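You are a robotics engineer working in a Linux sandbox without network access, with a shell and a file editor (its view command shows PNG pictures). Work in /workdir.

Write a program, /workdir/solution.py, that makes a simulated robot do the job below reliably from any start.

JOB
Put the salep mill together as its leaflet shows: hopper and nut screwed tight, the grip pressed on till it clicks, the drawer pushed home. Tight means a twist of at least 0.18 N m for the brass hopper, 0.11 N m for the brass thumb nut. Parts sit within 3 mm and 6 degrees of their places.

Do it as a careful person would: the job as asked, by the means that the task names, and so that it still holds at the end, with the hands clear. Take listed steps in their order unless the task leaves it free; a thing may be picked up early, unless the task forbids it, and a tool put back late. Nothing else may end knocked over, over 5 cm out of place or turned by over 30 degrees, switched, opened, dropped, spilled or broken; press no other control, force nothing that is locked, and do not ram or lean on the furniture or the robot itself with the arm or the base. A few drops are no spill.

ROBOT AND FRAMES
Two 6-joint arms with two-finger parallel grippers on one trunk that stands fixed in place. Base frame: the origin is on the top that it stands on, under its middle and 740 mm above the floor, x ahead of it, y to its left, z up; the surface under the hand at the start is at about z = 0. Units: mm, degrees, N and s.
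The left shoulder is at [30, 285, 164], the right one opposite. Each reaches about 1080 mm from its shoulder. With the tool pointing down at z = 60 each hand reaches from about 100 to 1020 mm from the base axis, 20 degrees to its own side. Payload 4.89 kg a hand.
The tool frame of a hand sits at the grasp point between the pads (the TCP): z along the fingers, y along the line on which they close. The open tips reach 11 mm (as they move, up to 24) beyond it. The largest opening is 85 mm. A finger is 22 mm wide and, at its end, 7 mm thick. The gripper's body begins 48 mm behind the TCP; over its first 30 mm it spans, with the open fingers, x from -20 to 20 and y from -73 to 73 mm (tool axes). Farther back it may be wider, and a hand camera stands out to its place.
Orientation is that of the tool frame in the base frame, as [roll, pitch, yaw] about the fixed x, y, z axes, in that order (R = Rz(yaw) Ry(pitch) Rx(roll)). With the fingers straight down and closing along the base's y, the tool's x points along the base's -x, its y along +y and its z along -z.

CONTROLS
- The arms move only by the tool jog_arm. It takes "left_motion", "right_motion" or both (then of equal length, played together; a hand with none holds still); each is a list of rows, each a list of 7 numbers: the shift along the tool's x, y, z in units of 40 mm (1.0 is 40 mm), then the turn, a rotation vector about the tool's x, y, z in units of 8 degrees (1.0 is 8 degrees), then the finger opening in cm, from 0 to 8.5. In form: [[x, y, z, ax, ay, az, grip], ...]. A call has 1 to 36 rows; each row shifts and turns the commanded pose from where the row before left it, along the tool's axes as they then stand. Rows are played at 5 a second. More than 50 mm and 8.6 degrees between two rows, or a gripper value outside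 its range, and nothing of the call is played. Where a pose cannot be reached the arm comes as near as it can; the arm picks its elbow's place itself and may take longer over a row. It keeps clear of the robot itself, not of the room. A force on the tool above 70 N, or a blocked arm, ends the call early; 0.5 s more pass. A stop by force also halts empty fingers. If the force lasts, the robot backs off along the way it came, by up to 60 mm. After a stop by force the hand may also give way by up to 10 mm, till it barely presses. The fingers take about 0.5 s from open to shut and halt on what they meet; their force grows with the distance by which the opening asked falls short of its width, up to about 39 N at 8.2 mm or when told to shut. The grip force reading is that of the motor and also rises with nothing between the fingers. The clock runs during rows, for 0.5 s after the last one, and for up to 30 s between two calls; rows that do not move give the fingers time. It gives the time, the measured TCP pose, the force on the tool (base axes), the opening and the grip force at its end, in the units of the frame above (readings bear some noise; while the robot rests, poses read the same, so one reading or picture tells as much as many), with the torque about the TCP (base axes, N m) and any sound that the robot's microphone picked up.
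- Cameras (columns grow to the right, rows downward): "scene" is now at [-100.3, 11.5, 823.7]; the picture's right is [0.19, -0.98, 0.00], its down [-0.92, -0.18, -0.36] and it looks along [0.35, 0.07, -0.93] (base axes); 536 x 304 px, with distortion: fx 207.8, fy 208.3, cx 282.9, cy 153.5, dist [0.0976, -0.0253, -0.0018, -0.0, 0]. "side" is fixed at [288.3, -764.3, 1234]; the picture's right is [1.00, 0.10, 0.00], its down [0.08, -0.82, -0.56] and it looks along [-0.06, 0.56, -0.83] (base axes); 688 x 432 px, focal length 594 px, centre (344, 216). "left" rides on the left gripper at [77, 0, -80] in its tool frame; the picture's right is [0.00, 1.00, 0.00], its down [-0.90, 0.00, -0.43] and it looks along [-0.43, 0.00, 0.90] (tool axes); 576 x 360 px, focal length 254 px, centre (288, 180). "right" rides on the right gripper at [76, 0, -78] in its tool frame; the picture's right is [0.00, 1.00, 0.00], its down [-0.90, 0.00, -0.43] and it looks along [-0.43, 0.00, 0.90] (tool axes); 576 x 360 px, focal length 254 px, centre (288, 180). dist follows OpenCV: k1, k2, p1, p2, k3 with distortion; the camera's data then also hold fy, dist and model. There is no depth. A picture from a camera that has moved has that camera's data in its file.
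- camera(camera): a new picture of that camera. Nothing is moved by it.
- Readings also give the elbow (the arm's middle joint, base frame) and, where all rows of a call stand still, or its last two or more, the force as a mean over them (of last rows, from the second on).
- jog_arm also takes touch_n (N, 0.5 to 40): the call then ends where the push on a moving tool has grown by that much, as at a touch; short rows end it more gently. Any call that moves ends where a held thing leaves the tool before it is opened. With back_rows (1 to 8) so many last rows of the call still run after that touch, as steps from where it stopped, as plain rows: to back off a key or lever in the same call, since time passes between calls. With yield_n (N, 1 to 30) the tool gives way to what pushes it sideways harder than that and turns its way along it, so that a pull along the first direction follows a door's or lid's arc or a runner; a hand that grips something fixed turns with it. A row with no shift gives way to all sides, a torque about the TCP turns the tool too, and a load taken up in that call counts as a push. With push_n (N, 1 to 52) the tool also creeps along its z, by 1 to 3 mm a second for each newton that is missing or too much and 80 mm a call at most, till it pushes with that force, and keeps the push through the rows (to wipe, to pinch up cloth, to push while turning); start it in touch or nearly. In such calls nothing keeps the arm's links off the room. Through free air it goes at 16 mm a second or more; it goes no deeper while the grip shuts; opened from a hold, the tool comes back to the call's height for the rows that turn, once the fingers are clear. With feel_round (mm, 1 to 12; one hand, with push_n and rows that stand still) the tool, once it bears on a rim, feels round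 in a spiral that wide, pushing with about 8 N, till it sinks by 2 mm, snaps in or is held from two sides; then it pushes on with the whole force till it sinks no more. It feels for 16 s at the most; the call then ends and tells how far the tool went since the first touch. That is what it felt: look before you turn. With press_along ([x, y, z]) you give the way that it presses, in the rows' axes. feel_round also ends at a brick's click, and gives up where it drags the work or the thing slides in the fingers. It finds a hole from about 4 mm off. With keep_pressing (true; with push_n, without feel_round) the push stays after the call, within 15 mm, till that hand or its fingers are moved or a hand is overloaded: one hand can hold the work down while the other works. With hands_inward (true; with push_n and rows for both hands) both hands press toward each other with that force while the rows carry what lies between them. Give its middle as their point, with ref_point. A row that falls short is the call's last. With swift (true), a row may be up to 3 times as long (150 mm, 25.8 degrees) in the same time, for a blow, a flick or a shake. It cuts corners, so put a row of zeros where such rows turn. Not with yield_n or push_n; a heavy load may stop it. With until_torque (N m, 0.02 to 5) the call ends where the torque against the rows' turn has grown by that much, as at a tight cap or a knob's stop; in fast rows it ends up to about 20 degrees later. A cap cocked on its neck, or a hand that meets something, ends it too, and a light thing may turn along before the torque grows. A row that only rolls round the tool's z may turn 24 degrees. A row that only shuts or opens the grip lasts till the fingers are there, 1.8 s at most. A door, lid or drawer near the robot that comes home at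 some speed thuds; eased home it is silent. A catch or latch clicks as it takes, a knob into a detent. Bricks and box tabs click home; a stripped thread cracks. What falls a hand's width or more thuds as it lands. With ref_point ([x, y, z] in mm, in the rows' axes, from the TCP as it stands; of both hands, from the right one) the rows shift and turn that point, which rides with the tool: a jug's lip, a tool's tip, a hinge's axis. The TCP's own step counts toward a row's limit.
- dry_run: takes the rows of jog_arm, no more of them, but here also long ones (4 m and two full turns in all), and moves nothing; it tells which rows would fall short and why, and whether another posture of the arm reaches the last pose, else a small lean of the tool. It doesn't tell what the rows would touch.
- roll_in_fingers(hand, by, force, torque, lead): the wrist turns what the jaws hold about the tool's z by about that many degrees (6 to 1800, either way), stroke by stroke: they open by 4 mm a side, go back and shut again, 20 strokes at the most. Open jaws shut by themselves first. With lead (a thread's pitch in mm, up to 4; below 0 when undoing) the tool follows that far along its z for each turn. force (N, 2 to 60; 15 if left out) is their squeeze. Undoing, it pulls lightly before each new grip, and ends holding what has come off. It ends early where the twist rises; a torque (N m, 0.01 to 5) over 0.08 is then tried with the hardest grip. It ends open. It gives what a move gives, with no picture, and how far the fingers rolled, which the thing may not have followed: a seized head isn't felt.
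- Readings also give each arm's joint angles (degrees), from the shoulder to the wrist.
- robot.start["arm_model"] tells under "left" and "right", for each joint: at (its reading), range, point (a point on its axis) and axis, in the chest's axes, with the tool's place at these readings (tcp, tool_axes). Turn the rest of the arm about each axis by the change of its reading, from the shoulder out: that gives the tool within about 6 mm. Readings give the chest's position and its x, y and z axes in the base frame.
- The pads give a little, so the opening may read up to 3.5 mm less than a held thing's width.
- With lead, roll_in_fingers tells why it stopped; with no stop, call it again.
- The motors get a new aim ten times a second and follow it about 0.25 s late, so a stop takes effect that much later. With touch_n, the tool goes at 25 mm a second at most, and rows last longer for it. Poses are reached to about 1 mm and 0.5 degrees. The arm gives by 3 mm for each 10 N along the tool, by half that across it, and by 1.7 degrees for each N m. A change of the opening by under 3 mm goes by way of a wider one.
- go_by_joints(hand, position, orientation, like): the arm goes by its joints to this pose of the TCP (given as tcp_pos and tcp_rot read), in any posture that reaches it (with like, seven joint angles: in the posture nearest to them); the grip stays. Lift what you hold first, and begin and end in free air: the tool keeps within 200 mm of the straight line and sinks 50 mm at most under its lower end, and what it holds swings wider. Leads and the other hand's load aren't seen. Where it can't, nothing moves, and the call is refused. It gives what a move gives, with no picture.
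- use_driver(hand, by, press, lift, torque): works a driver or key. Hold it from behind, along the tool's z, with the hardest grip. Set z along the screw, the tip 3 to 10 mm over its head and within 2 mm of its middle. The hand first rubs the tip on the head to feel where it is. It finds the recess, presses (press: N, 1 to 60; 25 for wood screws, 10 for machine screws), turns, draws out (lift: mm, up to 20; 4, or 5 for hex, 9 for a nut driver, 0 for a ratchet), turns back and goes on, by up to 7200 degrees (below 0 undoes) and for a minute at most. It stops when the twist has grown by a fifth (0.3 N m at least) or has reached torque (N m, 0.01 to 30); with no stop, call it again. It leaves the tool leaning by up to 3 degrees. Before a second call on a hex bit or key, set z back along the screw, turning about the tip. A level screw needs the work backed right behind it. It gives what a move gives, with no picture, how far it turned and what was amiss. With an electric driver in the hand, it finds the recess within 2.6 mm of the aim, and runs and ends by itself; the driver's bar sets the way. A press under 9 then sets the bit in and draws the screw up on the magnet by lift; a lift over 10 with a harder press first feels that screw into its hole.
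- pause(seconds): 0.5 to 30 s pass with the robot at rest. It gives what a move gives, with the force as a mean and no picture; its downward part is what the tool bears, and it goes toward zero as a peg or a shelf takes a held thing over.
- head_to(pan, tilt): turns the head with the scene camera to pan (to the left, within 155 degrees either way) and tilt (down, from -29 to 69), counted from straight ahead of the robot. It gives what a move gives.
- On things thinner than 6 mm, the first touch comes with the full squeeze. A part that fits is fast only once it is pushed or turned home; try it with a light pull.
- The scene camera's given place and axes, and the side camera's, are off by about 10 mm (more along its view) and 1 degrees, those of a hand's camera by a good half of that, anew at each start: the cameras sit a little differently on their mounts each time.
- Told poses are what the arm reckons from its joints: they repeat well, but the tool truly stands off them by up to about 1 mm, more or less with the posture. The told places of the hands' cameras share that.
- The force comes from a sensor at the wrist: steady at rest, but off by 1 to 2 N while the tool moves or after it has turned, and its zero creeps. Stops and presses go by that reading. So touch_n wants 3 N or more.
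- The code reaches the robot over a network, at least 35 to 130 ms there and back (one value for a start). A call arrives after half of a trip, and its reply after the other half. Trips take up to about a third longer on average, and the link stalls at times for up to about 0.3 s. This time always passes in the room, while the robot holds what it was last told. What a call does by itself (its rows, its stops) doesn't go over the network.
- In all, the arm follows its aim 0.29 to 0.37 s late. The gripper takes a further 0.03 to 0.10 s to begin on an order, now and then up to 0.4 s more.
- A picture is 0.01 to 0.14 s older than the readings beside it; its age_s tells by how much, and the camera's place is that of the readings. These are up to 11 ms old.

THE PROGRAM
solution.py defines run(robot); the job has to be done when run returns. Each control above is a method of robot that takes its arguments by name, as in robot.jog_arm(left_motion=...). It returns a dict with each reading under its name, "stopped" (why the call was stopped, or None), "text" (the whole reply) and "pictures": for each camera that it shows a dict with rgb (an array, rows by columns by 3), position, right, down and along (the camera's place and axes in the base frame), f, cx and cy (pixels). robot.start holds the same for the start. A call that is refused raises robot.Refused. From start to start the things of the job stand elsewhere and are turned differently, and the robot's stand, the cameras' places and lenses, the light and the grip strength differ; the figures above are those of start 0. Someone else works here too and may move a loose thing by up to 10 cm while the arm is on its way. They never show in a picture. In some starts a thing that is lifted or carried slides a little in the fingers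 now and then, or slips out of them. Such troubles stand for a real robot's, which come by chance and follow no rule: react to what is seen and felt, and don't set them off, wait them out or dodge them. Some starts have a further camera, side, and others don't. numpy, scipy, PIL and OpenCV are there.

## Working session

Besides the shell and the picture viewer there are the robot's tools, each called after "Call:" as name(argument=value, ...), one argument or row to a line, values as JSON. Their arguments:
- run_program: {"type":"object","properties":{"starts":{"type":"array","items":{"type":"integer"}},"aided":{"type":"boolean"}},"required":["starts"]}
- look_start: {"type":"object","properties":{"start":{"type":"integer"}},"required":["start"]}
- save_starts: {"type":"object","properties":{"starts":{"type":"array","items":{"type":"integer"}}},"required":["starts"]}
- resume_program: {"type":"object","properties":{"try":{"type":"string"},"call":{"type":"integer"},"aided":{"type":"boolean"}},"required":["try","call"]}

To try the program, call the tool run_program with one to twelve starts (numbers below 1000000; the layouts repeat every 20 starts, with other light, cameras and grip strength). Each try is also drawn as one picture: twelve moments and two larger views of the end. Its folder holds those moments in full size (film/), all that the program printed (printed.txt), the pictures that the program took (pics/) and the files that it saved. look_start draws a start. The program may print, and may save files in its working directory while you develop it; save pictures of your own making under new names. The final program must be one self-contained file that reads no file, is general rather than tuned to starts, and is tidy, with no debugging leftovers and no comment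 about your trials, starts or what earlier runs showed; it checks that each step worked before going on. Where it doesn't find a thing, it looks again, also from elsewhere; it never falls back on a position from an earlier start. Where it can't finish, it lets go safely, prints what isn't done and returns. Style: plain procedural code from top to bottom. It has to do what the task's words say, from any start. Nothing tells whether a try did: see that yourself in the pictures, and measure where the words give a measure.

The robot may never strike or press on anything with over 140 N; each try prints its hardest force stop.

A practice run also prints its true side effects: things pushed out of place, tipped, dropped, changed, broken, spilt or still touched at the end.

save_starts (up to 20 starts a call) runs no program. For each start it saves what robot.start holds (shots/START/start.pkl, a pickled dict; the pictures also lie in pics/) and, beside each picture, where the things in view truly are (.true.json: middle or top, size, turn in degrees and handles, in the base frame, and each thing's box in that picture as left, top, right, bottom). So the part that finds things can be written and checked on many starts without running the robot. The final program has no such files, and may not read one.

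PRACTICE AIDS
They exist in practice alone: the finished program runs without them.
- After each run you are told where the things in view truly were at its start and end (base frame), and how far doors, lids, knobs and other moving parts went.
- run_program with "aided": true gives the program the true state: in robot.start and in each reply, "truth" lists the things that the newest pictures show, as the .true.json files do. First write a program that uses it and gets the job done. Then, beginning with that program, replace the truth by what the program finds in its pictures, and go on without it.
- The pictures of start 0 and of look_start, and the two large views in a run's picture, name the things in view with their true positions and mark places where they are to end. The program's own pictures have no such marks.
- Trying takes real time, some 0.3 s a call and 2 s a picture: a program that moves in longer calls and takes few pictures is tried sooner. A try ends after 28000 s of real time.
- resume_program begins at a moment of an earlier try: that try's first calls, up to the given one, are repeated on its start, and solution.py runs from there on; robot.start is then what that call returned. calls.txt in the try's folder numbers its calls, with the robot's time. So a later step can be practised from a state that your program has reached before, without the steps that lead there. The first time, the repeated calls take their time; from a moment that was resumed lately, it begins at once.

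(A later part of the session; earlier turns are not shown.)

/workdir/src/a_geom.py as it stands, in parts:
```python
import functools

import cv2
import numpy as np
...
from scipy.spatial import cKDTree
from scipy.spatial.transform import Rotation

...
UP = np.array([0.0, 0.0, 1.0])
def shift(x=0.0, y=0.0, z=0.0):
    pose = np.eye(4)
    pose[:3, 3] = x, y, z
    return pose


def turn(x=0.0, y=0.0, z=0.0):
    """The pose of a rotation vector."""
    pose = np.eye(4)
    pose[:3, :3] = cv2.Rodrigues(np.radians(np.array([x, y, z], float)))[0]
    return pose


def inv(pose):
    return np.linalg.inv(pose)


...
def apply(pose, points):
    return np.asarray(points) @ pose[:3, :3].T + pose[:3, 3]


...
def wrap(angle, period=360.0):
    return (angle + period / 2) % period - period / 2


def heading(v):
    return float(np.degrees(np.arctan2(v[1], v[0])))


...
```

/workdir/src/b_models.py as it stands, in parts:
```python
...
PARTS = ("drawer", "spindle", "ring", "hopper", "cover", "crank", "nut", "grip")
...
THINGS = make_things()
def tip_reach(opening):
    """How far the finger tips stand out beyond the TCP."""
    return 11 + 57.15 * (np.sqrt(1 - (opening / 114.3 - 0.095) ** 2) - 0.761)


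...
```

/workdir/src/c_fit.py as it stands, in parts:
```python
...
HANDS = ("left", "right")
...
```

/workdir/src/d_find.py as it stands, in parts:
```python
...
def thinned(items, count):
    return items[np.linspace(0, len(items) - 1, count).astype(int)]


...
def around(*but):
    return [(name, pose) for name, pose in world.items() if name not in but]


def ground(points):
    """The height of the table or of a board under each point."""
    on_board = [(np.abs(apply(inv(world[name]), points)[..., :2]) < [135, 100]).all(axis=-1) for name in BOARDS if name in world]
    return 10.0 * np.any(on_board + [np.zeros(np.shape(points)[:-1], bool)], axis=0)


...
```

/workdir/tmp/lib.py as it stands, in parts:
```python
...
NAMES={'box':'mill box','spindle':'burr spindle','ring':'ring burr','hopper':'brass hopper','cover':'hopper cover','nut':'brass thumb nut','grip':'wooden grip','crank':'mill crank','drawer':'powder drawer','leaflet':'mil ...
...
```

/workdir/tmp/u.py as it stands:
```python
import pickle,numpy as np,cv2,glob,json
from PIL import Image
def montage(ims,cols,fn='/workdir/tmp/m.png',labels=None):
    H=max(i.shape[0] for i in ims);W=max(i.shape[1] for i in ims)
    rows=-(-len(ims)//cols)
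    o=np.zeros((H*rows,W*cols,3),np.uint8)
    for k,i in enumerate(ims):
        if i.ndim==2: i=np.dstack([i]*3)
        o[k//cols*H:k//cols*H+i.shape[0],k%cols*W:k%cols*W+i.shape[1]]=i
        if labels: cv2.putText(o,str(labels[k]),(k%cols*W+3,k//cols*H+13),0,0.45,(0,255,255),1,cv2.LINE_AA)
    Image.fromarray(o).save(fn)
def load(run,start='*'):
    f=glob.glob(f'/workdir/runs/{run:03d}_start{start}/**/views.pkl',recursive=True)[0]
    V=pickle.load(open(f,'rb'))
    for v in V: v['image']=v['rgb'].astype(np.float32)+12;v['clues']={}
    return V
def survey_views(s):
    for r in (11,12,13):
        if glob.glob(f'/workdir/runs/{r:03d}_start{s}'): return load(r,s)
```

View /workdir/tmp/m.png

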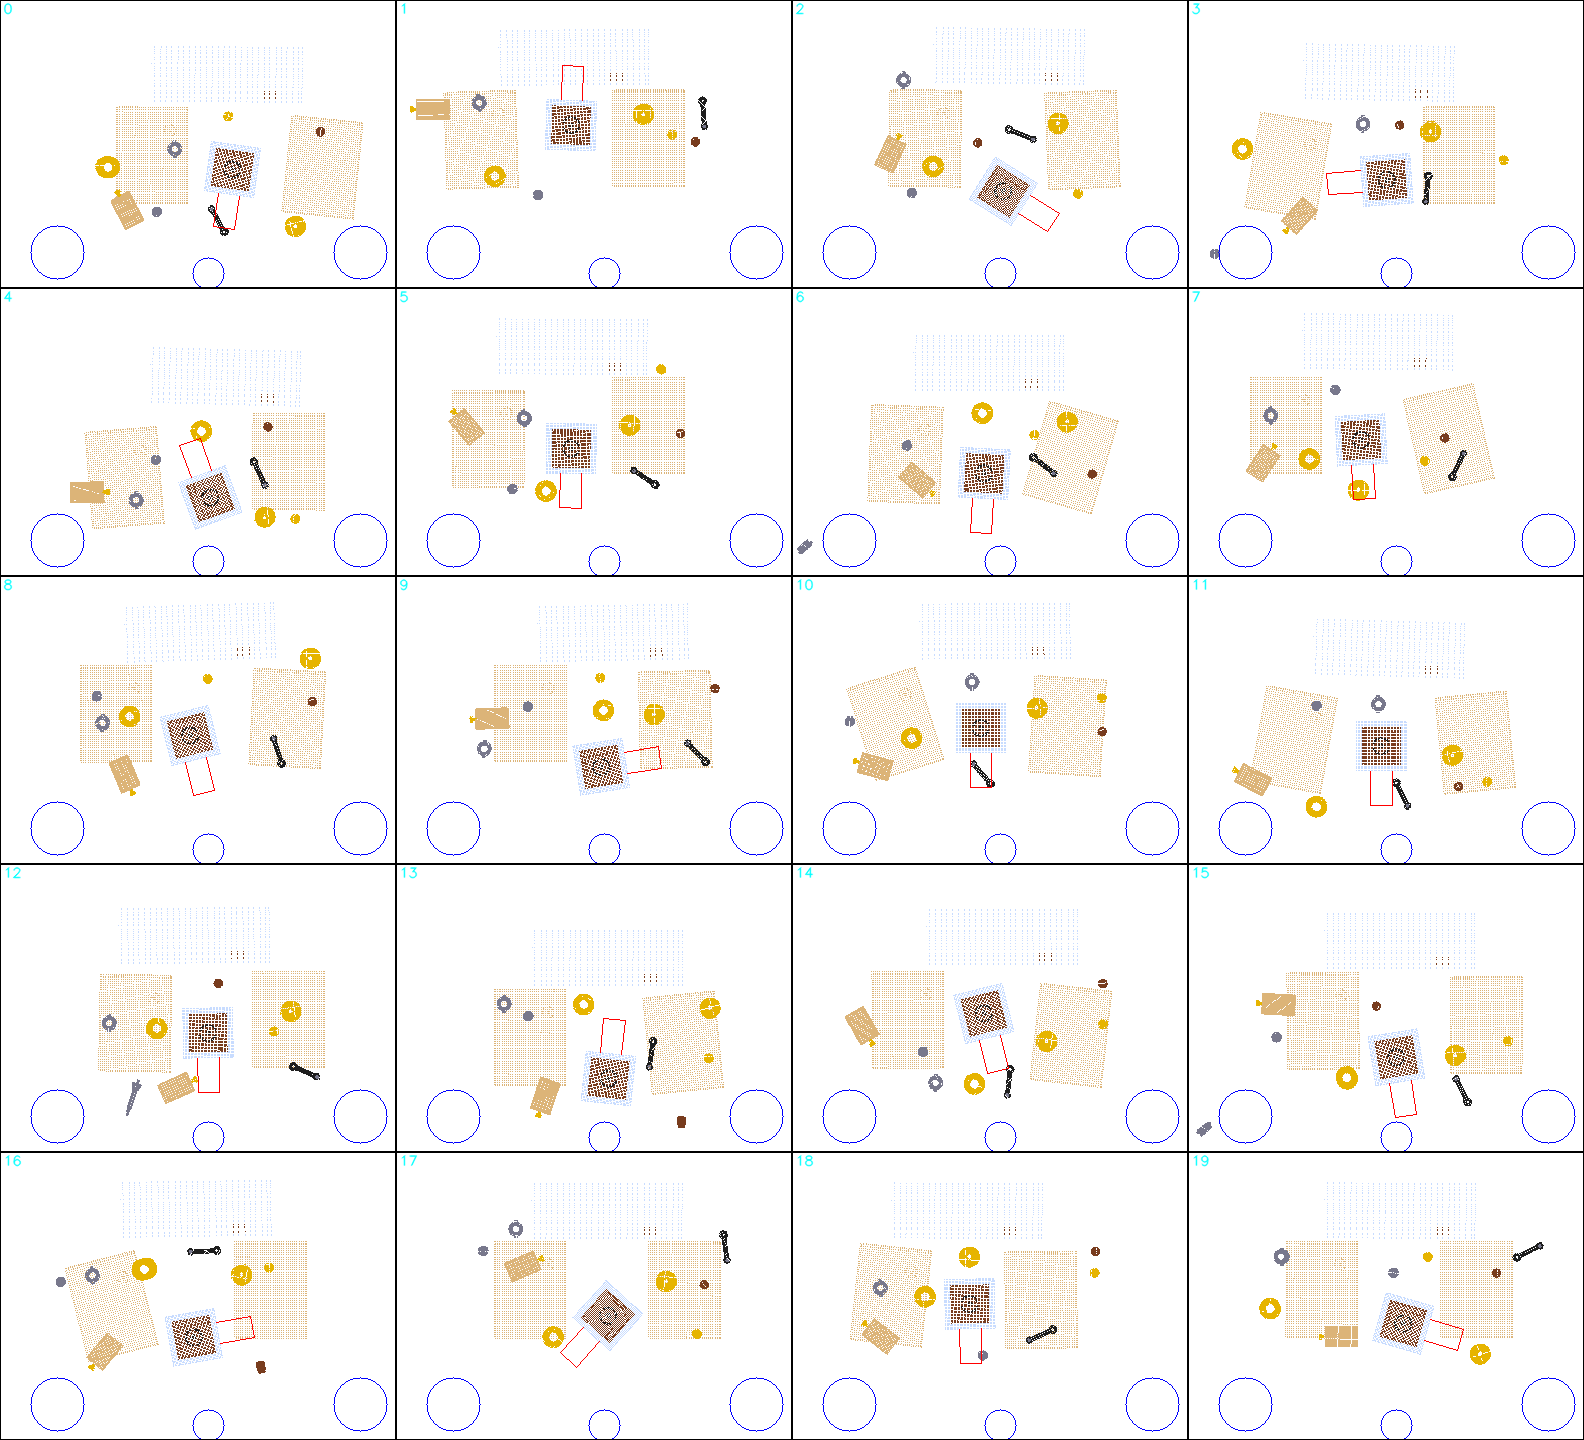

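```bash
cd /workdir && f=$(find runs/010_start17 -name log.txt); grep -n -E "^# (above|down|press|roll|holder)|roll_in" $f | cut -c1-330 | head -24; echo; f=$(find runs/008_start17 -name log.txt); grep -n -E "^# (above|down|press|roll)|roll_in" $f | cut -c1-330 | head -12; echo; f=$(find runs/009_start17 -name log.txt); grep -n -E "^# " $f | cut -c1-200 | sed -n 1,18p
```

```text
51:# holder 18.1 [ 1.9  2.  -1.6]
54:# above [-0.1, 0.3, 167.8] yaw -2.0 tilt 0.3 F [-1.3 -5.2 -1.2]
56:# down [-0.2, 0.1, 165.0] yaw -2.1 tilt 0.2 F [-0.7  0.   0.6] stopped in row 5 (left hand): the force on the tool changed by as much as was asked; the commanded pose now lies on the row's line, as far along as the tool got
58:# press [-0.3, 0.4, 164.9] yaw -2.1 tilt 0.3 F [-1.1  0.9  5.6] None
62:49 roll_in_fingers {'hand': 'left', 'by': 1800, 'force': 10, 'torque': 0.05, 'lead': 1} 454.4 [303.1, -7.6, 184.7] [-179.2, 0.1, -20.2] [-1.8, -0.9, -0.6] [0.13, -0.24, -0.05] 38.9 0.1 ['fingers rolled: 1010.0', 'strokes: 7']
63:# roll {'by': 1800, 'force': 10, 'torque': 0.05, 'lead': 1} 454.4 1010.0 None [] [303.1, -7.6, 184.7] yaw -20.2 tilt 179.2 -0.05
65:50 roll_in_fingers {'hand': 'left', 'by': 1800, 'force': 10, 'torque': 0.05, 'lead': 1} 514.6 [302.4, -7.8, 182.0] [-179.1, 0.0, -19.8] [-1.5, -1.4, -0.9] [0.16, -0.2, -0.07] 38.9 0.0 ['fingers rolled: 900.0', 'strokes: 6']
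66:# roll {'by': 1800, 'force': 10, 'torque': 0.05, 'lead': 1} 514.6 900.0 None [] [302.4, -7.8, 182.0] yaw -19.8 tilt 179.1 -0.07
68:51 roll_in_fingers {'hand': 'left', 'by': 1800, 'force': 10, 'torque': 0.05, 'lead': 1} 550.1 [303.0, -7.6, 181.5] [-179.3, -1.2, 49.4] [-1.0, -1.2, -0.7] [0.14, -0.14, -0.03] 38.9 0.1 ['fingers rolled: 325.0', 'strokes: 4', 'stopped: the twist at the wrist rose to the torque asked for']
69:# roll {'by': 1800, 'force': 10, 'torque': 0.05, 'lead': 1} 550.1 325.0 the twist at the wrist rose to the torque asked for ['stopped: the twist at the wrist rose to the torque asked for'] [303.0, -7.6, 181.5] yaw 49.4 tilt 178.6 -0.03
165:# above [44.8, 58.4, 171.7] yaw 82.0 tilt 0.4 F [ 4.4  2.3 -5.7]
167:# down [44.4, 58.4, 151.5] yaw 82.0 tilt 0.4 F [0.3 0.6 1.5] stopped in row 15 (right hand): the force on the tool changed by as much as was asked; the commanded pose now lies on the row's line, as far along as the tool got
169:# press [44.5, 58.5, 151.3] yaw 82.0 tilt 0.3 F [-0.2 -4.   8.6] None
172:# press [44.9, 59.7, 150.2] yaw 82.0 tilt 0.2 F [ 0.8 -6.8 15.3] None
175:# press [45.1, 61.0, 148.7] yaw 82.3 tilt 0.3 F [  0.6 -10.8  20.9] None
178:# press [44.6, 61.3, 142.6] yaw 82.3 tilt 0.5 F [  1.4 -13.9  28.1] None
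181:# press [44.2, 61.6, 142.4] yaw 82.5 tilt 0.6 F [  0.6 -18.7  39.2] None

1:1 roll_in_fingers {'hand': 'left', 'by': 1080, 'force': 10, 'torque': 0.07, 'lead': 2} 226.0 [304.1, -7.1, 119.9] [-179.7, -0.4, 47.9] [-3.1, -6.4, -1.6] [0.89, -0.38, -0.15] 70.3 0.0 ['fingers rolled: 686.0', 'strokes: 6', 'stopped: the twist at the wrist rose to the torque asked for']
2:# roll {'by': 1080, 'force': 10, 'torque': 0.07, 'lead': 2} 226.0 686.0 the twist at the wrist rose to the torque asked for ['stopped: the twist at the wrist rose to the torque asked for'] [304.1, -7.1, 119.9] yaw 47.9 tilt 179.5 -0.15
40:# above [-0.2, 0.2, 168.7] yaw -40.4 tilt 0.0 F [ 0.2  1.5 -0.9]
42:# down [-0.1, 0.1, 118.9] yaw -40.4 tilt 0.1 F [ 0.1 -0.5  0.2] stopped in row 35 (right hand): the force on the tool changed by as much as was asked; the commanded pose now lies on the row's line, as far along as the tool got
44:# press [-0.1, 0.1, 118.9] yaw -40.4 tilt 0.1 F [-1.3 -2.3  7.7] None
71:# above [0.1, 0.1, 167.2] yaw -0.1 tilt 0.2 F [-2.  -1.3  3. ]
73:# down [-1.0, 0.5, 141.1] yaw -0.1 tilt 0.2 F [-0.4  0.2  0. ] None
75:# press [-1.1, 0.5, 123.2] yaw -0.1 tilt 0.2 F [-0.5 -0.3  0.2] None
93:# above [-0.1, 0.0, 167.7] yaw 26.4 tilt 0.3 F [ 1.3  1.  -2.9]
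95:# down [-0.3, 0.1, 159.0] yaw 26.4 tilt 0.3 F [-0.1 -0.3  0.3] stopped in row 9 (right hand): the force on the tool changed by as much as was asked; the commanded pose now lies on the row's line, as far along as the tool got
97:# press [-0.4, 0.5, 158.9] yaw 26.4 tilt 0.4 F [-0.2  0.7  5.3] None
98:69 roll_in_fingers {'hand': 'right', 'by': 1800, 'force': 10, 'torque': 0.05, 'lead': 1} 406.9 [303.9, -8.5, 184.5] [-179.4, 0.1, 69.4] [4.6, 0.5, -5.9] [0.11, 0.73, -0.17] 38.9 0.1 ['stops so far: 2, the hardest at 76 N', 'fingers rolled: 1010.0', 'strokes: 7']

3:# crank [530.3, -329.8, 0.4] yaw -172.5 tilt 0.1 0.61065883991333 true crank [495.0, -334.0, 13.0] yaw -173.0 tilt 0 z [0.0, 25.0]
9:# held 21.8 [0.2, 0.2, -0.4] yaw -0.4 tilt 0.5 0.6131953641839305
12:# box [303.0, -6.3, -0.6] yaw -135.9 tilt 0.0 0.4524651710774796 true box [303.0, -7.0, 40.0] yaw -136.0 tilt 0 z [0.0, 80.0]
13:# true spindle [303.0, -6.0, 112.0] yaw 165.0 tilt 0 z [59.0, 165.0]
17:# above [0.3, 0.0, 167.2] yaw 79.8 tilt 0.2 F [-4.4 -2.4  4.9]
19:# down [-0.9, -0.4, 151.5] yaw 79.8 tilt 0.1 F [-0.7 -0.2  0.7] stopped in row 14 (right hand): the force on the tool changed by as much as was asked; the commanded pose now lies on the row's line,
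21:# press [-0.3, -1.0, 151.5] yaw 79.8 tilt 0.1 F [-0.4 -0.6  5.2] None
23:# [-0.5, -0.5, 151.4] yaw 76.1 tilt 0.2 F [-0.3 -0.5  2.9] true spindle [303.0, -6.0, 112.0] yaw 165.0 tilt 1 z [59.0, 165.0]
25:# [-0.4, -0.8, 151.2] yaw 72.0 tilt 0.5 F [ 0.2 -0.3  4.2] true spindle [303.0, -6.0, 112.0] yaw 165.0 tilt 1 z [59.0, 165.0]
27:# [-0.2, -0.7, 149.0] yaw 68.1 tilt 0.5 F [ 0.   0.6 -0.9] true spindle [303.0, -6.0, 112.0] yaw 166.0 tilt 1 z [59.0, 165.0]
29:# [-0.2, -0.8, 144.0] yaw 64.0 tilt 0.2 F [ 0.  -1.1  2.3] true spindle [303.0, -6.0, 112.0] yaw 166.0 tilt 1 z [59.0, 165.0]
31:# [-0.3, -0.5, 144.0] yaw 60.1 tilt 0.1 F [ 1.  -0.2  3.1] true spindle [303.0, -6.0, 112.0] yaw 165.0 tilt 0 z [59.0, 165.0]
33:# [-0.2, -0.5, 144.0] yaw 55.9 tilt 0.1 F [ 0.9 -0.8  4.7] true spindle [303.0, -6.0, 112.0] yaw 165.0 tilt 0 z [59.0, 165.0]
35:# [0.2, -0.5, 144.0] yaw 51.8 tilt 0.2 F [ 0.6 -0.2  1.9] true spindle [303.0, -6.0, 112.0] yaw 163.0 tilt 0 z [59.0, 165.0]
37:# press [0.0, -0.4, 143.8] yaw 51.8 tilt 0.0 F [ 0.8 -1.4 11.4] None
41:# true crank [307.0, -43.0, 154.0] yaw -84.0 tilt 2 z [140.0, 169.0] true box [303.0, -7.0, 40.0] yaw -136.0 tilt 0 z [0.0, 80.0]
45:# nut [255.2, -256.2, 9.7] yaw -108.0 tilt 0.0 0.7445082896704253 true nut [255.0, -256.0, 20.0] yaw -108.0 tilt 0 z [10.0, 31.0]
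58:# held 0.0 [-0.3, -0.6, -0.0] yaw -0.0 tilt 0.1 0.17510110913311075
```

```bash
cd /workdir && python - <<'E'
exec(open('/workdir/tmp/lib.py').read())
for f in sorted(glob.glob('/workdir/runs/*/**/views.pkl',recursive=True)):
    try: V=pickle.load(open(f,'rb'))
    except Exception: continue
    if int(f.split('/')[3][:3])<11 or '014' in f: continue
    for i,(a,b) in enumerate(zip(V,V[1:])):
        for n,t in a['truth'].items():
            u=b['truth'][n]
            if np.linalg.norm(np.array(t['centre'])-u['centre'])>4: print(f.split('/')[3],i,n,t['centre'],t['yaw'],u['centre'],u['yaw'])
E
f=$(find runs/007_start17 -name log.txt); grep -E "^# " $f | cut -c1-200 | sed -n 3,40p
```

```text
013_start17 22 mill box [305.0, -9.0, 40.0] -132.0 [235.0, 8.0, 40.0] -136.0
# drawer [441.2, 258.1, 10.2] yaw 23.3 tilt 0.2 0.6512090416413484 true drawer [446.0, 250.0, 27.0] yaw 23.0 tilt 0 z [10.0, 44.0]
# held 58.1 [-0.2, 0.4, 0.1] yaw 0.0 tilt 0.2 0.5740807459043753
# box [304.8, -7.2, 0.2] yaw -131.9 tilt 0.1 0.5860228360249852 true box [305.0, -9.0, 40.0] yaw -132.0 tilt 0 z [0.0, 80.0]
# [-0.3, -105.0, 23.3] yaw 0.3 tilt 0.3 F [-2.  -2.3 -0.3]
# [0.3, -50.3, 23.2] yaw -0.2 tilt 0.1 F [ 0.2  1.1 -0.9] None
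# true drawer [260.0, 32.0, 39.0] yaw -132.0 tilt 0 z [22.0, 56.0] true box [305.0, -9.0, 40.0] yaw -132.0 tilt 0 z [0.0, 80.0]
# [-0.1, -78.1, 55.9] yaw -89.8 tilt 179.9 [-0.4  0.6 -0.1] stopped in row 30 (left hand): the force on the tool changed by as much as was asked; the commanded pose now lies on the row's line, as far 
# true drawer [295.0, 1.0, 39.0] yaw -132.0 tilt 0 z [22.0, 56.0] true box [305.0, -9.0, 40.0] yaw -132.0 tilt 0 z [0.0, 80.0] [-0.7, -5.1, 22.0] yaw 0.0 tilt 0.0
# spindle [486.2, 338.4, 0.0] yaw -169.0 tilt 0.2 0.6695925502173818 true spindle [486.0, 338.0, 53.0] yaw -169.0 tilt 0 z [0.0, 106.0]
# held 11.5 [-0.1, -0.5, -0.0] yaw 0.1 tilt 0.4 0.6503632476852257
# box [304.6, -8.1, 0.2] yaw -131.2 tilt 0.2 0.6063117329273363 true box [305.0, -9.0, 40.0] yaw -132.0 tilt 0 z [0.0, 80.0]
# above [-0.1, -0.1, 72.5] yaw -59.7 tilt 0.3 F [ 0.6  1.1 -0.7]
# down [-0.1, 0.3, 58.6] yaw -59.7 tilt 0.3 F [0.6 0.6 1.8] None
# press [-0.2, 0.3, 58.6] yaw -59.7 tilt 0.4 F [-1.4  1.8 10.4] None
# true spindle [305.0, -9.0, 112.0] yaw 169.0 tilt 0 z [59.0, 165.0] true box [305.0, -9.0, 40.0] yaw -132.0 tilt 0 z [0.0, 80.0]
# ring [546.1, 247.4, 0.0] yaw 97.3 tilt 0.0 0.6414305974585031 true ring [546.0, 247.0, 10.0] yaw 97.0 tilt 0 z [0.0, 20.0]
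# held 38.5 [-0.1, -0.2, -0.0] yaw -0.2 tilt 0.2 0.5431553092795947
# box [304.9, -8.2, 0.2] yaw -131.2 tilt 0.2 0.6216494116911707 true box [305.0, -9.0, 40.0] yaw -132.0 tilt 0 z [0.0, 80.0]
# above [0.2, -0.3, 83.8] yaw -180.0 tilt 0.3 F [-0.4 -0.7 -1.8]
# down [-0.0, 0.4, 82.6] yaw -179.9 tilt 0.3 F [-0.3  0.2  0.9] stopped in row 4 (left hand): the force on the tool changed by as much as was asked; the commanded pose now lies on the row's line, as f
# press [-0.0, 1.2, 82.7] yaw -179.9 tilt 0.2 F [-0.7  1.3 12.4] None
# true ring [306.0, -9.0, 80.0] yaw 49.0 tilt 0 z [70.0, 90.0] true box [305.0, -9.0, 40.0] yaw -132.0 tilt 0 z [0.0, 80.0]
# hopper [246.2, 143.1, 10.4] yaw -27.9 tilt 0.2 0.7620087488074252 true hopper [246.0, 143.0, 38.0] yaw -28.0 tilt 0 z [10.0, 65.0]
# held 56.2 [0.4, 0.7, -0.0] yaw 0.3 tilt 0.6 0.7113909413957049
# box [304.5, -8.2, 0.1] yaw -131.3 tilt 0.2 0.6886932193995685 true box [305.0, -9.0, 40.0] yaw -132.0 tilt 0 z [0.0, 80.0]
# above [-0.3, 0.3, 84.0] yaw 103.2 tilt 0.1 F [ 0.8  3.1 -0.9]
# down [-0.0, 0.4, 74.4] yaw 103.2 tilt 0.2 F [ 1.6 -0.7 -2.4] stopped in row 9 (left hand): the force on the tool changed by as much as was asked; the commanded pose now lies on the row's line, as fa
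# press [-0.0, 0.4, 74.4] yaw 103.2 tilt 0.2 F [-0.8 -2.2  7.2] None
# [-0.7, -1.8, 70.9] yaw -34.5 tilt 0.3 F [-2.6 -6.2 -1. ]
# true hopper [304.0, -7.0, 98.0] yaw -48.0 tilt 0 z [70.0, 125.0] true box [304.0, -7.0, 40.0] yaw -138.0 tilt 0 z [0.0, 80.0]
```

```bash
cd /workdir && f=$(find runs/014_start17 -name log.txt); grep -E "^# " $f | cut -c1-330; f=$(find runs/010_start17 -name log.txt); grep -E "^# true nut" $f | cut -c1-300; python - <<'E'
exec(open('/workdir/tmp/lib.py').read())
for v in load(10):
    T=v['truth'];print(v['call'],[(T[NAMES[n]]['yaw'],T[NAMES[n]]['tilt'],T[NAMES[n]]['foot_top_z']) for n in('spindle','crank','nut','grip')],wrap(T[NAMES['crank']]['yaw']-T[NAMES['spindle']]['yaw'],60))
E
ls runs/014_start17 runs/010_start17; tail -5 runs/010_start17/calls.txt | cut -c1-200
```

```text
# nut-spindle -70.0 crank -83.0 tilt 1 z [152.0, 173.0] box -136.0
# roll {'by': 720, 'force': 10, 'torque': 0.17, 'lead': 1} 605.5 37.0 the twist at the wrist rose to the torque asked for [304.1, -9.5, 181.6] yaw 156.4 tilt 178.9 0.08 nut-spindle -112.0 crank -84.0 tilt 2 z [152.0, 174.0] box -136.0
# curve [0.01, 0.0, 0.09, 0.13, 0.16] drop on opening 0.16 nut-spindle -114.0 crank -87.0 tilt 1 z [152.0, 174.0] box -136.0
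# roll {'by': 720, 'force': 10, 'torque': 0.22, 'lead': 1} 630.6 29.0 the twist at the wrist rose to the torque asked for [303.5, -8.9, 181.7] yaw 163.9 tilt 178.8 0.09 nut-spindle -132.0 crank -86.0 tilt 2 z [152.0, 174.0] box -136.0
# curve [0.1, 0.16, 0.13, 0.13, 0.13, 0.15, 0.17, 0.17, 0.16, 0.13, 0.14, 0.12, 0.16, 0.23, 0.2, 0.2] drop on opening 0.26 nut-spindle -143.0 crank -87.0 tilt 2 z [152.0, 173.0] box -136.0
# curve [0.23, 0.18, 0.14, 0.1, 0.08, 0.06, 0.13, 0.19, 0.26, 0.33, 0.24, 0.22, 0.2, 0.19, 0.2, 0.18] drop on opening 0.19 nut-spindle -155.0 crank -87.0 tilt 2 z [152.0, 174.0] box -136.0
# true nut [400.0, -150.0, 20.0] yaw -108.0 tilt 0 z [10.0, 31.0] true box [303.0, -7.0, 40.0] yaw -136.0 tilt 0 z [0.0, 80.0]
# true nut [303.0, -7.0, 166.0] yaw -68.0 tilt 0 z [156.0, 177.0] true crank [307.0, -43.0, 154.0] yaw -83.0 tilt 3 z [140.0, 169.0] true spindle [303.0, -7.0, 112.0] yaw 151.0 tilt 0 z [59.0, 165.0]
# true nut [303.0, -8.0, 164.0] yaw 118.0 tilt 1 z [153.0, 174.0] true crank [307.0, -43.0, 154.0] yaw -83.0 tilt 3 z [140.0, 169.0] true spindle [303.0, -7.0, 112.0] yaw 151.0 tilt 1 z [59.0, 165.0]
# true nut [303.0, -8.0, 163.0] yaw 129.0 tilt 1 z [152.0, 174.0] true crank [307.0, -44.0, 155.0] yaw -83.0 tilt 2 z [140.0, 169.0] true spindle [303.0, -7.0, 112.0] yaw 151.0 tilt 1 z [59.0, 166.0]
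# true nut [303.0, -8.0, 163.0] yaw 80.0 tilt 1 z [152.0, 173.0] true box [303.0, -7.0, 40.0] yaw -136.0 tilt 0 z [0.0, 80.0]
5 [(163.0, 1, [59.0, 165.0]), (-84.0, 2, [140.0, 169.0]), (-108.0, 0, [10.0, 31.0]), (-54.0, 0, [10.0, 43.0])] -7.0
17 [(163.0, 1, [59.0, 165.0]), (-84.0, 2, [140.0, 169.0]), (-108.0, 2, [60.0, 82.0]), (-54.0, 0, [10.0, 43.0])] -7.0
22 [(163.0, 1, [59.0, 165.0]), (-84.0, 2, [140.0, 169.0]), (-108.0, 0, [10.0, 31.0]), (-54.0, 0, [10.0, 43.0])] -7.0
26 [(163.0, 1, [59.0, 165.0]), (-84.0, 2, [140.0, 169.0]), (-108.0, 0, [10.0, 31.0]), (-54.0, 0, [10.0, 43.0])] -7.0
34 [(163.0, 1, [59.0, 165.0]), (-84.0, 2, [140.0, 169.0]), (-108.0, 1, [60.0, 81.0]), (-54.0, 0, [10.0, 43.0])] -7.0
36 [(163.0, 1, [59.0, 165.0]), (-84.0, 2, [140.0, 169.0]), (-138.0, 1, [181.0, 203.0]), (-54.0, 0, [10.0, 43.0])] -7.0
38 [(163.0, 1, [59.0, 165.0]), (-84.0, 2, [140.0, 169.0]), (-138.0, 1, [181.0, 203.0]), (-54.0, 0, [10.0, 43.0])] -7.0
40 [(163.0, 1, [59.0, 165.0]), (-84.0, 2, [140.0, 169.0]), (-138.0, 1, [181.0, 203.0]), (-54.0, 0, [10.0, 43.0])] -7.0
46 [(162.0, 1, [59.0, 165.0]), (-83.0, 3, [140.0, 169.0]), (-138.0, 1, [165.0, 186.0]), (-54.0, 0, [10.0, 43.0])] -5.0
47 [(162.0, 1, [59.0, 165.0]), (-83.0, 3, [140.0, 169.0]), (-138.0, 1, [165.0, 186.0]), (-54.0, 0, [10.0, 43.0])] -5.0
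81 [(150.0, 1, [59.0, 166.0]), (-83.0, 2, [141.0, 168.0]), (80.0, 1, [152.0, 173.0]), (-54.0, 0, [10.0, 43.0])] 7.0
91 [(150.0, 1, [59.0, 166.0]), (-83.0, 1, [141.0, 168.0]), (80.0, 1, [152.0, 173.0]), (-54.0, 0, [10.0, 43.0])] 7.0
96 [(150.0, 1, [59.0, 166.0]), (-83.0, 1, [141.0, 168.0]), (80.0, 1, [152.0, 173.0]), (-53.0, 0, [60.0, 93.0])] 7.0
98 [(150.0, 1, [59.0, 166.0]), (-83.0, 1, [141.0, 168.0]), (80.0, 1, [152.0, 173.0]), (-53.0, 0, [192.0, 224.0])] 7.0
99 [(150.0, 1, [59.0, 166.0]), (-83.0, 1, [141.0, 168.0]), (80.0, 1, [152.0, 173.0]), (-53.0, 0, [192.0, 224.0])] 7.0
117 [(151.0, 2, [59.0, 166.0]), (-82.0, 2, [140.0, 169.0]), (80.0, 2, [152.0, 174.0]), (-52.0, 2, [150.0, 183.0])] 7.0
runs/010_start17:
calls.txt
film
film.png
log.txt
pics
printed.txt
solution.py
views.pkl

runs/014_start17:
calls.txt
film
film.png
log.txt
pics
printed.txt
solution.py
views.pkl
268 648.6 s jog_arm
269 651.0 s jog_arm
270 652.7 s jog_arm
271 652.8 s camera
272 656.4 s jog_arm
```

```bash
cd /workdir && cat > src/e_arm.py <<'E'


# ---------------------------------------------------------------- the arms and the room that they need

DOWN = np.diag([-1.0, 1.0, -1.0, 1.0])
SIDE, OTHER = dict(left=1, right=-1), dict(left="right", right="left")
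UPPER_ARM, FOREARM, WRIST_OFFSET, WRIST, TOOL = 425.0, 392.0, 134.0, 100.0, 242.0
CAMERA_POST = np.array([(0, 0, z, 47) for z in range(0, 800, 30)] + [(42, 0, 67, 25)])


def shoulder(hand, swing=0.0):
    return shift(60, 420 * SIDE[hand], 164) @ turn(z=swing)


def pose_at(hand, posture):
    """The tool's pose in a posture: the arm's swing, the wrist's place in the arm's plane and its three angles."""
    swing, out, up, pitch, roll, spin = posture
    return (shoulder(hand, swing) @ shift(out, -SIDE[hand] * WRIST_OFFSET, up) @ turn(y=pitch) @ shift(WRIST)
            @ turn(x=roll) @ turn(z=spin) @ shift(z=-TOOL) @ DOWN)


def posture_at(hand, pose):
    wrist = apply(inv(shoulder(hand)) @ pose, (0, 0, -TOOL))
    swing = heading(wrist) + SIDE[hand] * np.degrees(np.arcsin(min(1.0, WRIST_OFFSET / np.hypot(*wrist[:2]))))
    axes = turn(z=-swing) @ pose @ DOWN
    pitch, roll, spin = heading(axes[[2, 0], 2]), -np.degrees(np.arcsin(axes[1, 2])), heading(axes[1, [1, 0]])
    out, _, up = apply(turn(z=-swing), wrist) - apply(turn(y=pitch), (WRIST, 0, 0))
    return np.array([swing, out, up, pitch, roll, spin])


def parking(hand):
    return pose_at(hand, (5 * SIDE[hand], 260, 440, 0, 35 * SIDE[hand], 0))


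def arm_links(hand, pose):
    """The arm from its foot to its flange, each link as a row of balls (x, y, z, radius)."""
    swing, out, up, pitch = posture_at(hand, pose)[:4]
    span = np.hypot(out, up)
    rise = np.arctan2(up, out) + np.arccos(np.clip((UPPER_ARM ** 2 + span ** 2 - FOREARM ** 2) / (2 * UPPER_ARM * span), -1, 1))
    elbow, wrist = UPPER_ARM * np.array([np.cos(rise), 0, np.sin(rise)]), np.array([out, 0, up])
    inward = np.array([0, -SIDE[hand], 0])
    back, flange = apply(inv(shoulder(hand, swing)) @ pose, [(0, 0, -TOOL - 15), (0, 0, -150)])
    links = [(-150 * UP, 0 * UP, 70), (0 * UP, 160 * inward, 62), (138 * inward, elbow + 138 * inward, 55),
             (elbow + 150 * inward, elbow, 60), (elbow, wrist, 46), (wrist - 15 * inward, wrist + WRIST_OFFSET * inward, 46),
             (wrist + WRIST_OFFSET * inward, back, 46), (back, flange, 43)]
    return [np.c_[apply(shoulder(hand, swing), np.linspace(a, b, count)), np.full(count, radius)]
            for a, b, radius in links for count in [2 + int(np.linalg.norm(b - a) / 35)]]


def hand_boxes(opening):
    """Half of the hand as boxes (low and high corner): finger tip, finger, knuckle, palm, body, camera and plug."""
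    half, tip = opening / 2, tip_reach(opening)
    return np.array([[(-11, half, tip - 8), (11, half + 7.5, tip)], [(-11, half, tip - 44), (11, half + 13.5, tip - 7)],
                     [(-20, half, tip - 60), (20, half + 32, tip - 43)], [(-20, -20, -103), (20, 64 + 0.13 * opening, -48)],
                     [(-38, -20, -150), (38, 38, -95)], [(36, -15, -125), (100, 15, -80)], [(-56, -17, -120), (-31, 17, -82)]])


def hand_corners(opening):
    boxes, ends = hand_boxes(opening), np.array(list(itertools.product((0, 1), repeat=3)))
    corners = boxes[:, ends, range(3)].reshape(-1, 3)
    return np.vstack([corners, corners * [1, -1, 1]])


def box_gaps(boxes, points):
    """How far each point is from the nearest of some boxes or of their mirror images in y."""
    points = np.c_[points[:, 0], np.abs(points[:, 1]), points[:, 2]][:, None]
    beyond = np.maximum(np.maximum(boxes[:, 0] - points, points - boxes[:, 1]), 0)
    return np.sqrt(np.square(beyond).sum(axis=2).min(axis=1))


def ball_gap(these, those):
    return (cdist(these[:, :3], those[:, :3]) - these[:, 3:] - those[:, 3]).min()


def cloud(things):
    """Points all over some (name, pose) things, without the boards' faces."""
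    points = [apply(pose, THINGS[name]["skin"][THINGS[name]["skin"][:, 2] > (12 if name in BOARDS else -1)]) for name, pose in things]
    return np.vstack(points + [[(0, 0, 0)]])


def surroundings(hand, *groups, other_pose=None):
    """What a hand must keep clear of: some groups of things, and as balls the post, the wall and the other arm."""
    other_pose = parking(OTHER[hand]) if other_pose is None else other_pose
    corners = apply(other_pose, hand_corners(30))
    wall = world["leaflet"][0, 3] + 95 if "leaflet" in world else 630
    balls = [CAMERA_POST, [(wall + 1e5, 0, 0, 1e5)], np.c_[corners, np.full(len(corners), 12)]]
    return [cKDTree(cloud(group)) for group in groups], np.vstack(balls + arm_links(OTHER[hand], other_pose))


def strain(hand, pose, opening, room):
    """How awkward and cramped a pose is; infinite where it is out of reach or the arm would touch something."""
    _, out, up, pitch, roll, spin = posture_at(hand, pose)
    corners = apply(pose, hand_corners(opening))
    if (out < 20 or not 140 < np.hypot(out, up) < 790 or max(abs(pitch), abs(roll)) > 64 or abs(spin) > 168
            or (corners[:, 2] - ground(corners)).min() < 0.6):
        return np.inf
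    (trees, balls), links, boxes, back = room, arm_links(hand, pose), hand_boxes(opening), inv(pose)
    arm, body = np.vstack(links[1:]), np.vstack([balls] + links[:5])
    gaps = [ball_gap(arm, balls) / 3 - 3, ball_gap(np.vstack(links[5:]), np.vstack(links[:3])) / 3 - 3,
            (box_gaps(boxes, apply(back, body[:, :3])) - body[:, 3]).min() / 3 - 2]
    for tree in trees:
        points = apply(back, tree.data)
        points = points[(np.abs(points - (20, 0, -60)) < 105).all(axis=1)]
        reach = tree.query(arm[:, :3], distance_upper_bound=100)[0] - arm[:, 3]
        gaps.append(min(box_gaps(boxes, points).min(initial=25), reach.min() - 2))
    if min(gaps) < 0.6:
        return np.inf
    return np.sum(4 / np.minimum(gaps, 25)) + (pitch / 50) ** 2 + (roll / 50) ** 2 + (spin / 170) ** 2 + (out / 650) ** 4


def raised(pose, opening, load=()):
    """The pose, lifted till the hand and its (name, pose) load pass over all that may stand on the table."""
    points = apply(pose, np.vstack([hand_corners(opening), thinned(cloud(load), 400)]))
    tallest = cloud(around("leaflet"))[:, 2].max() if all(name in world or name in mill for name in PARTS) else 0
    skyline = np.full(len(points), tallest or 175.0 if "spindle" in mill else tallest or 117.0)
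    if "leaflet" in world:
        x, y, _ = apply(inv(world["leaflet"]), points).T
        skyline = np.maximum(skyline, np.clip(1.73 * (x + 103), 0, 270) * (np.abs(y) < 240))
    return shift(z=max(0.0, (skyline + 15 - points[:, 2]).max())) @ pose
E
python - <<'E'
import re
s=open('/workdir/src/a_geom.py').read()
s=s.replace("import functools\n","import functools\nimport itertools\n").replace("from scipy.spatial.transform","from scipy.spatial.distance import cdist\nfrom scipy.spatial.transform")
open('/workdir/src/a_geom.py','w').write(s)
E
cat > tmp/t3.py <<'E'
exec(open('/workdir/tmp/lib.py').read())
import time
for s in (0,3,7):
    d=pickle.load(open(f'/workdir/shots/{s}/start.pkl','rb'))
    for h in HANDS:
        P=shift(*d[h+'_tcp_pos']);P[:3,:3]=Rotation.from_euler('xyz',d[h+'_tcp_rot'],degrees=True).as_matrix()
        q=posture_at(h,P);print(q.round(1),d[h+'_joint angles'],np.abs(pose_at(h,q)-P).max().round(3),arm_links(h,P)[4][0].round(),d[h+'_elbow'])
P=pose_at('left',(10,300,200,25,-30,100));print(posture_at('left',P),parking('left')[:3,3])
world.update(pickle.load(open('/workdir/tmp/world17.pkl','rb')))
R=surroundings('left',around('hopper'),[('hopper',world['hopper'])]);t=time.time()
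print([round(strain('left',world['hopper']@shift(z=50)@turn(z=y)@DOWN,70,R),2) for y in range(0,360,15)],(time.time()-t)/24)
ims=[]
for s in (0,3,7,17):
    d=pickle.load(open(f'/workdir/shots/{s}/start.pkl','rb'))
    if 'side' not in d['pictures']: continue
    p=d['pictures']['side'];im=p['rgb'].copy()
    for h in HANDS:
        P=shift(*d[h+'_tcp_pos']);P[:3,:3]=Rotation.from_euler('xyz',d[h+'_tcp_rot'],degrees=True).as_matrix()
        for b in np.vstack(arm_links(h,P)+[CAMERA_POST]):
            q=np.array([p['right'],p['down'],p['along']])@(b[:3]-p['position'])
            if q[2]>100: cv2.circle(im,(int(q[0]/q[2]*p['f']+p['cx']),int(q[1]/q[2]*p['f']+p['cy'])),int(b[3]/q[2]*p['f']),(0,255,0))
    ims.append(im)
montage(ims,2)
E
python tmp/t3.py
```

```text
[-12.4 411.9 436.3  -0.   -0.   12.4] [12.3, 2.7, 0.0, 85.6, 88.3, 90.0, 12.4] 0.0 [ 80. 416. 589.  46.] [77.9, 409.2, 588.9]
[ -7.4 373.5 436.5  -0.   -0.    7.4] [-7.4, -2.4, 0.0, 90.7, 88.2, 90.0, -7.3] 0.0 [  42. -418.  589.   46.] [43.1, -411.0, 589.0]
[ 34.  367.5 360.4   0.   -0.  -33.9] [-34.0, -2.6, 0.0, 102.0, 99.4, 90.0, -33.9] 0.0 [ 44. 409. 589.  46.] [48.1, 403.1, 589.0]
[ 2.410e+01  5.062e+02  4.220e+02 -1.000e-01 -0.000e+00 -2.420e+01] [24.1, 15.6, 0.0, 72.5, 88.2, 90.0, 24.1] 0.0 [ 164. -373.  573.   46.] [161.9, -367.1, 572.9]
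[ 13.3 373.7 447.4   0.   -0.  -13.3] [-13.3, -2.4, 0.0, 89.1, 86.7, 90.0, -13.3] 0.0 [ 43. 416. 589.  46.] [44.1, 408.8, 589.1]
[ 21.4 484.1 370.2  -0.    0.  -21.4] [21.4, 12.9, 0.0, 83.6, 96.4, 90.0, 21.4] 0.0 [ 148. -385.  578.   46.] [146.0, -378.9, 577.9]
[ 10. 300. 200.  25. -30. 100.] [418.2112646  456.16327862 405.76520528]
[np.float64(1.34), np.float64(1.38), np.float64(1.45), np.float64(1.51), np.float64(1.61), np.float64(1.72), np.float64(1.85), np.float64(1.99), np.float64(2.14), inf, inf, np.float64(2.18), np.float64(2.01), np.float64(1.86), np.float64(1.74), np.float64(1.62), np.float64(1.54), np.float64(1.45), np.float64(1.4), np.float64(1.36), np.float64(1.32), np.float64(1.31), np.float64(1.3), np.float64(1.32)] 0.0033291280269622803
```

View /workdir/tmp/m.png

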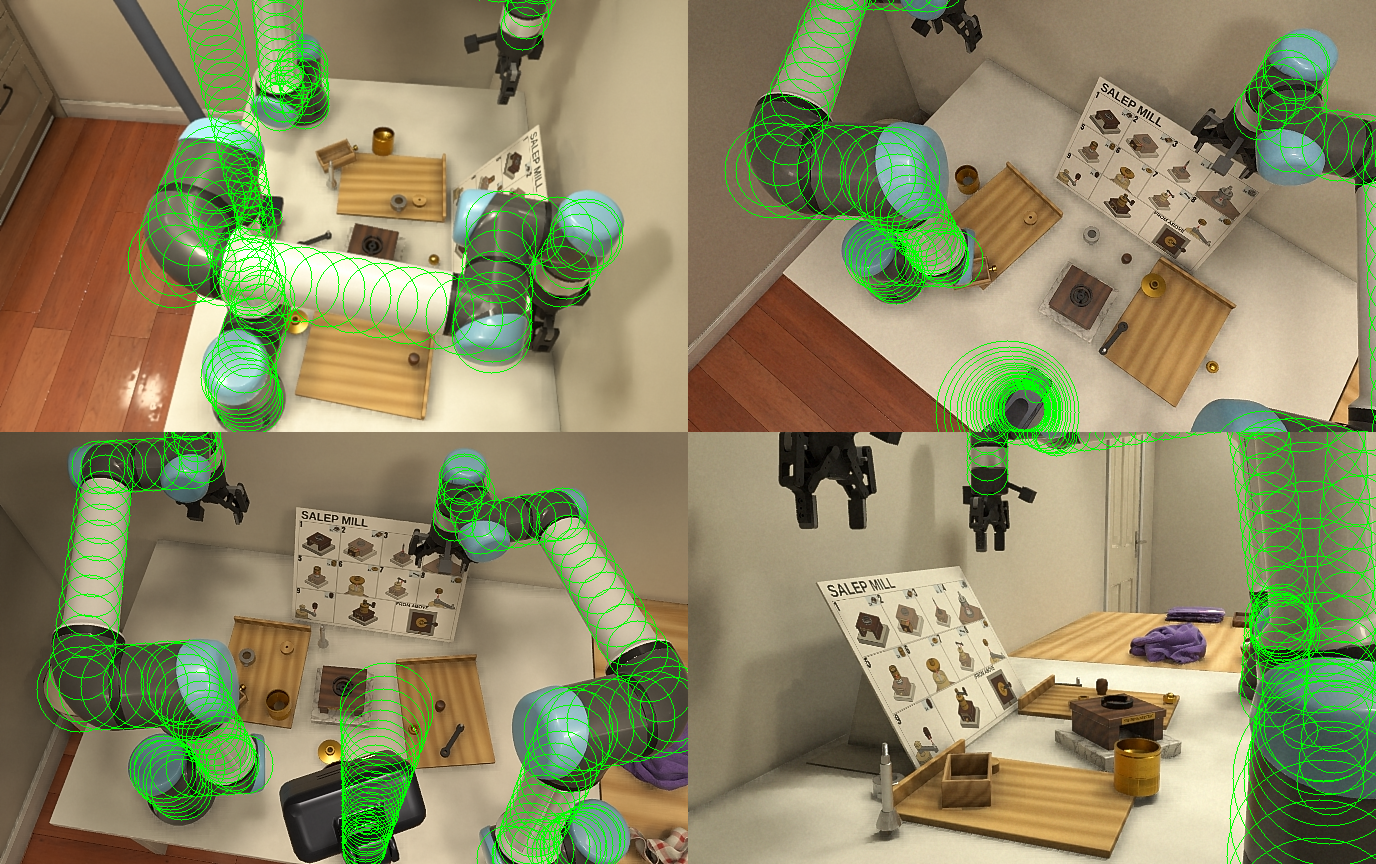

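```bash
cd /workdir && python - <<'E'
import pickle,numpy as np
for s in range(20):
    d=pickle.load(open(f'shots/{s}/start.pkl','rb'));print(s,np.round(d['pictures']['scene']['position']),'L',np.round(d['left_tcp_pos']),d['left_joint angles'][0],'R',np.round(d['right_tcp_pos']),d['right_joint angles'][0],d['left_tcp_rot'],d['right_tcp_rot'])
E
python - <<'E'
exec(open('/workdir/tmp/lib.py').read())
montage([survey_views(s)[k]['rgb'] for s,k in((6,1),(6,9),(13,1),(15,9),(0,4),(7,12))],3)
E
```

```text
0 [-100.   12.  824.] L [531. 179. 358.] 12.3 R [ 547. -348.  358.] -7.4 [-180.0, 0.0, 180.0] [-180.0, 0.0, 180.0]
1 [ 65. 868. 675.] L [668. 380. 270.] -8.9 R [ 543. -140.  345.] 16.2 [-180.0, -0.1, 180.0] [180.0, -0.1, -180.0]
2 [  33.  -39. 1047.] L [578. 384. 354.] -11.0 R [465. -98. 360.] 23.6 [-180.0, -0.1, 180.0] [-180.0, 0.1, 180.0]
3 [ 427. -640.  744.] L [523. 570. 282.] -34.0 R [559. -50. 344.] 24.1 [-180.0, 0.0, -179.9] [180.0, 0.1, 179.9]
4 [  50. -464.  896.] L [541. 149. 352.] 15.3 R [ 497. -262.  332.] 3.2 [180.0, 0.0, -180.0] [-180.0, 0.0, 179.9]
5 [114. 876. 609.] L [520. 365. 316.] -10.0 R [553. -97. 325.] 20.1 [180.0, -0.1, -180.0] [180.0, 0.0, -180.0]
6 [-23. 756. 678.] L [512. 230. 282.] 7.0 R [ 612. -337.  319.] -5.3 [-180.0, 0.0, -179.9] [-180.0, 0.0, -179.9]
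7 [ 150. -391.  917.] L [552. 398. 369.] -13.3 R [555. -82. 292.] 21.4 [-180.0, 0.0, 180.0] [180.0, 0.0, -180.0]
8 [  202. -1055.   803.] L [641. 355. 312.] -6.9 R [ 644. -183.  278.] 9.8 [-180.0, 0.0, 180.0] [-180.0, 0.0, -180.0]
9 [352. 678. 772.] L [539. 153. 340.] 15.0 R [ 531. -300.  296.] -1.8 [-180.0, 0.1, 179.9] [-180.0, -0.1, 180.0]
10 [ 239.  908. 1139.] L [577. 471. 263.] -20.6 R [ 537. -161.  349.] 14.2 [-180.0, 0.0, 180.0] [180.0, 0.0, -180.0]
11 [ 146. -667.  611.] L [523. 377. 272.] -11.4 R [ 544. -136.  350.] 16.5 [-180.0, 0.0, -180.0] [-180.0, 0.0, -180.0]
12 [ -3.  12. 977.] L [517. 217. 330.] 8.4 R [ 540. -153.  353.] 15.0 [-180.0, 0.0, -180.0] [180.0, 0.0, 180.0]
13 [ -40.  147. 1060.] L [547. 124. 302.] 17.7 R [ 593. -397.  277.] -12.1 [-180.0, 0.0, -180.0] [180.0, 0.0, -180.0]
14 [178. 854. 700.] L [525. 198. 268.] 10.5 R [ 590. -269.  335.] 1.8 [-180.0, 0.0, -180.0] [-180.0, 0.0, -180.0]
15 [-88.   4. 832.] L [560. 441. 284.] -18.0 R [ 549. -116.  298.] 18.4 [-179.8, 0.0, -179.9] [179.9, 0.0, 180.0]
16 [ 291. -597.  607.] L [543. 324. 322.] -4.5 R [557. -70. 286.] 22.4 [-180.0, 0.0, 180.0] [180.0, 0.0, 180.0]
17 [  375. -1019.  1476.] L [603. 248. 345.] 4.0 R [ 627. -268.  304.] 1.8 [-180.0, 0.0, -180.0] [180.0, 0.0, -180.0]
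18 [ -66. -604. 1233.] L [647. 395. 317.] -10.7 R [466. -94. 364.] 23.9 [179.9, 0.1, -179.9] [-180.0, 0.0, 180.0]
19 [ 56. 769. 668.] L [533. 176. 366.] 12.7 R [ 588. -284.  336.] 0.2 [180.0, 0.0, -180.0] [180.0, 0.0, -180.0]
```

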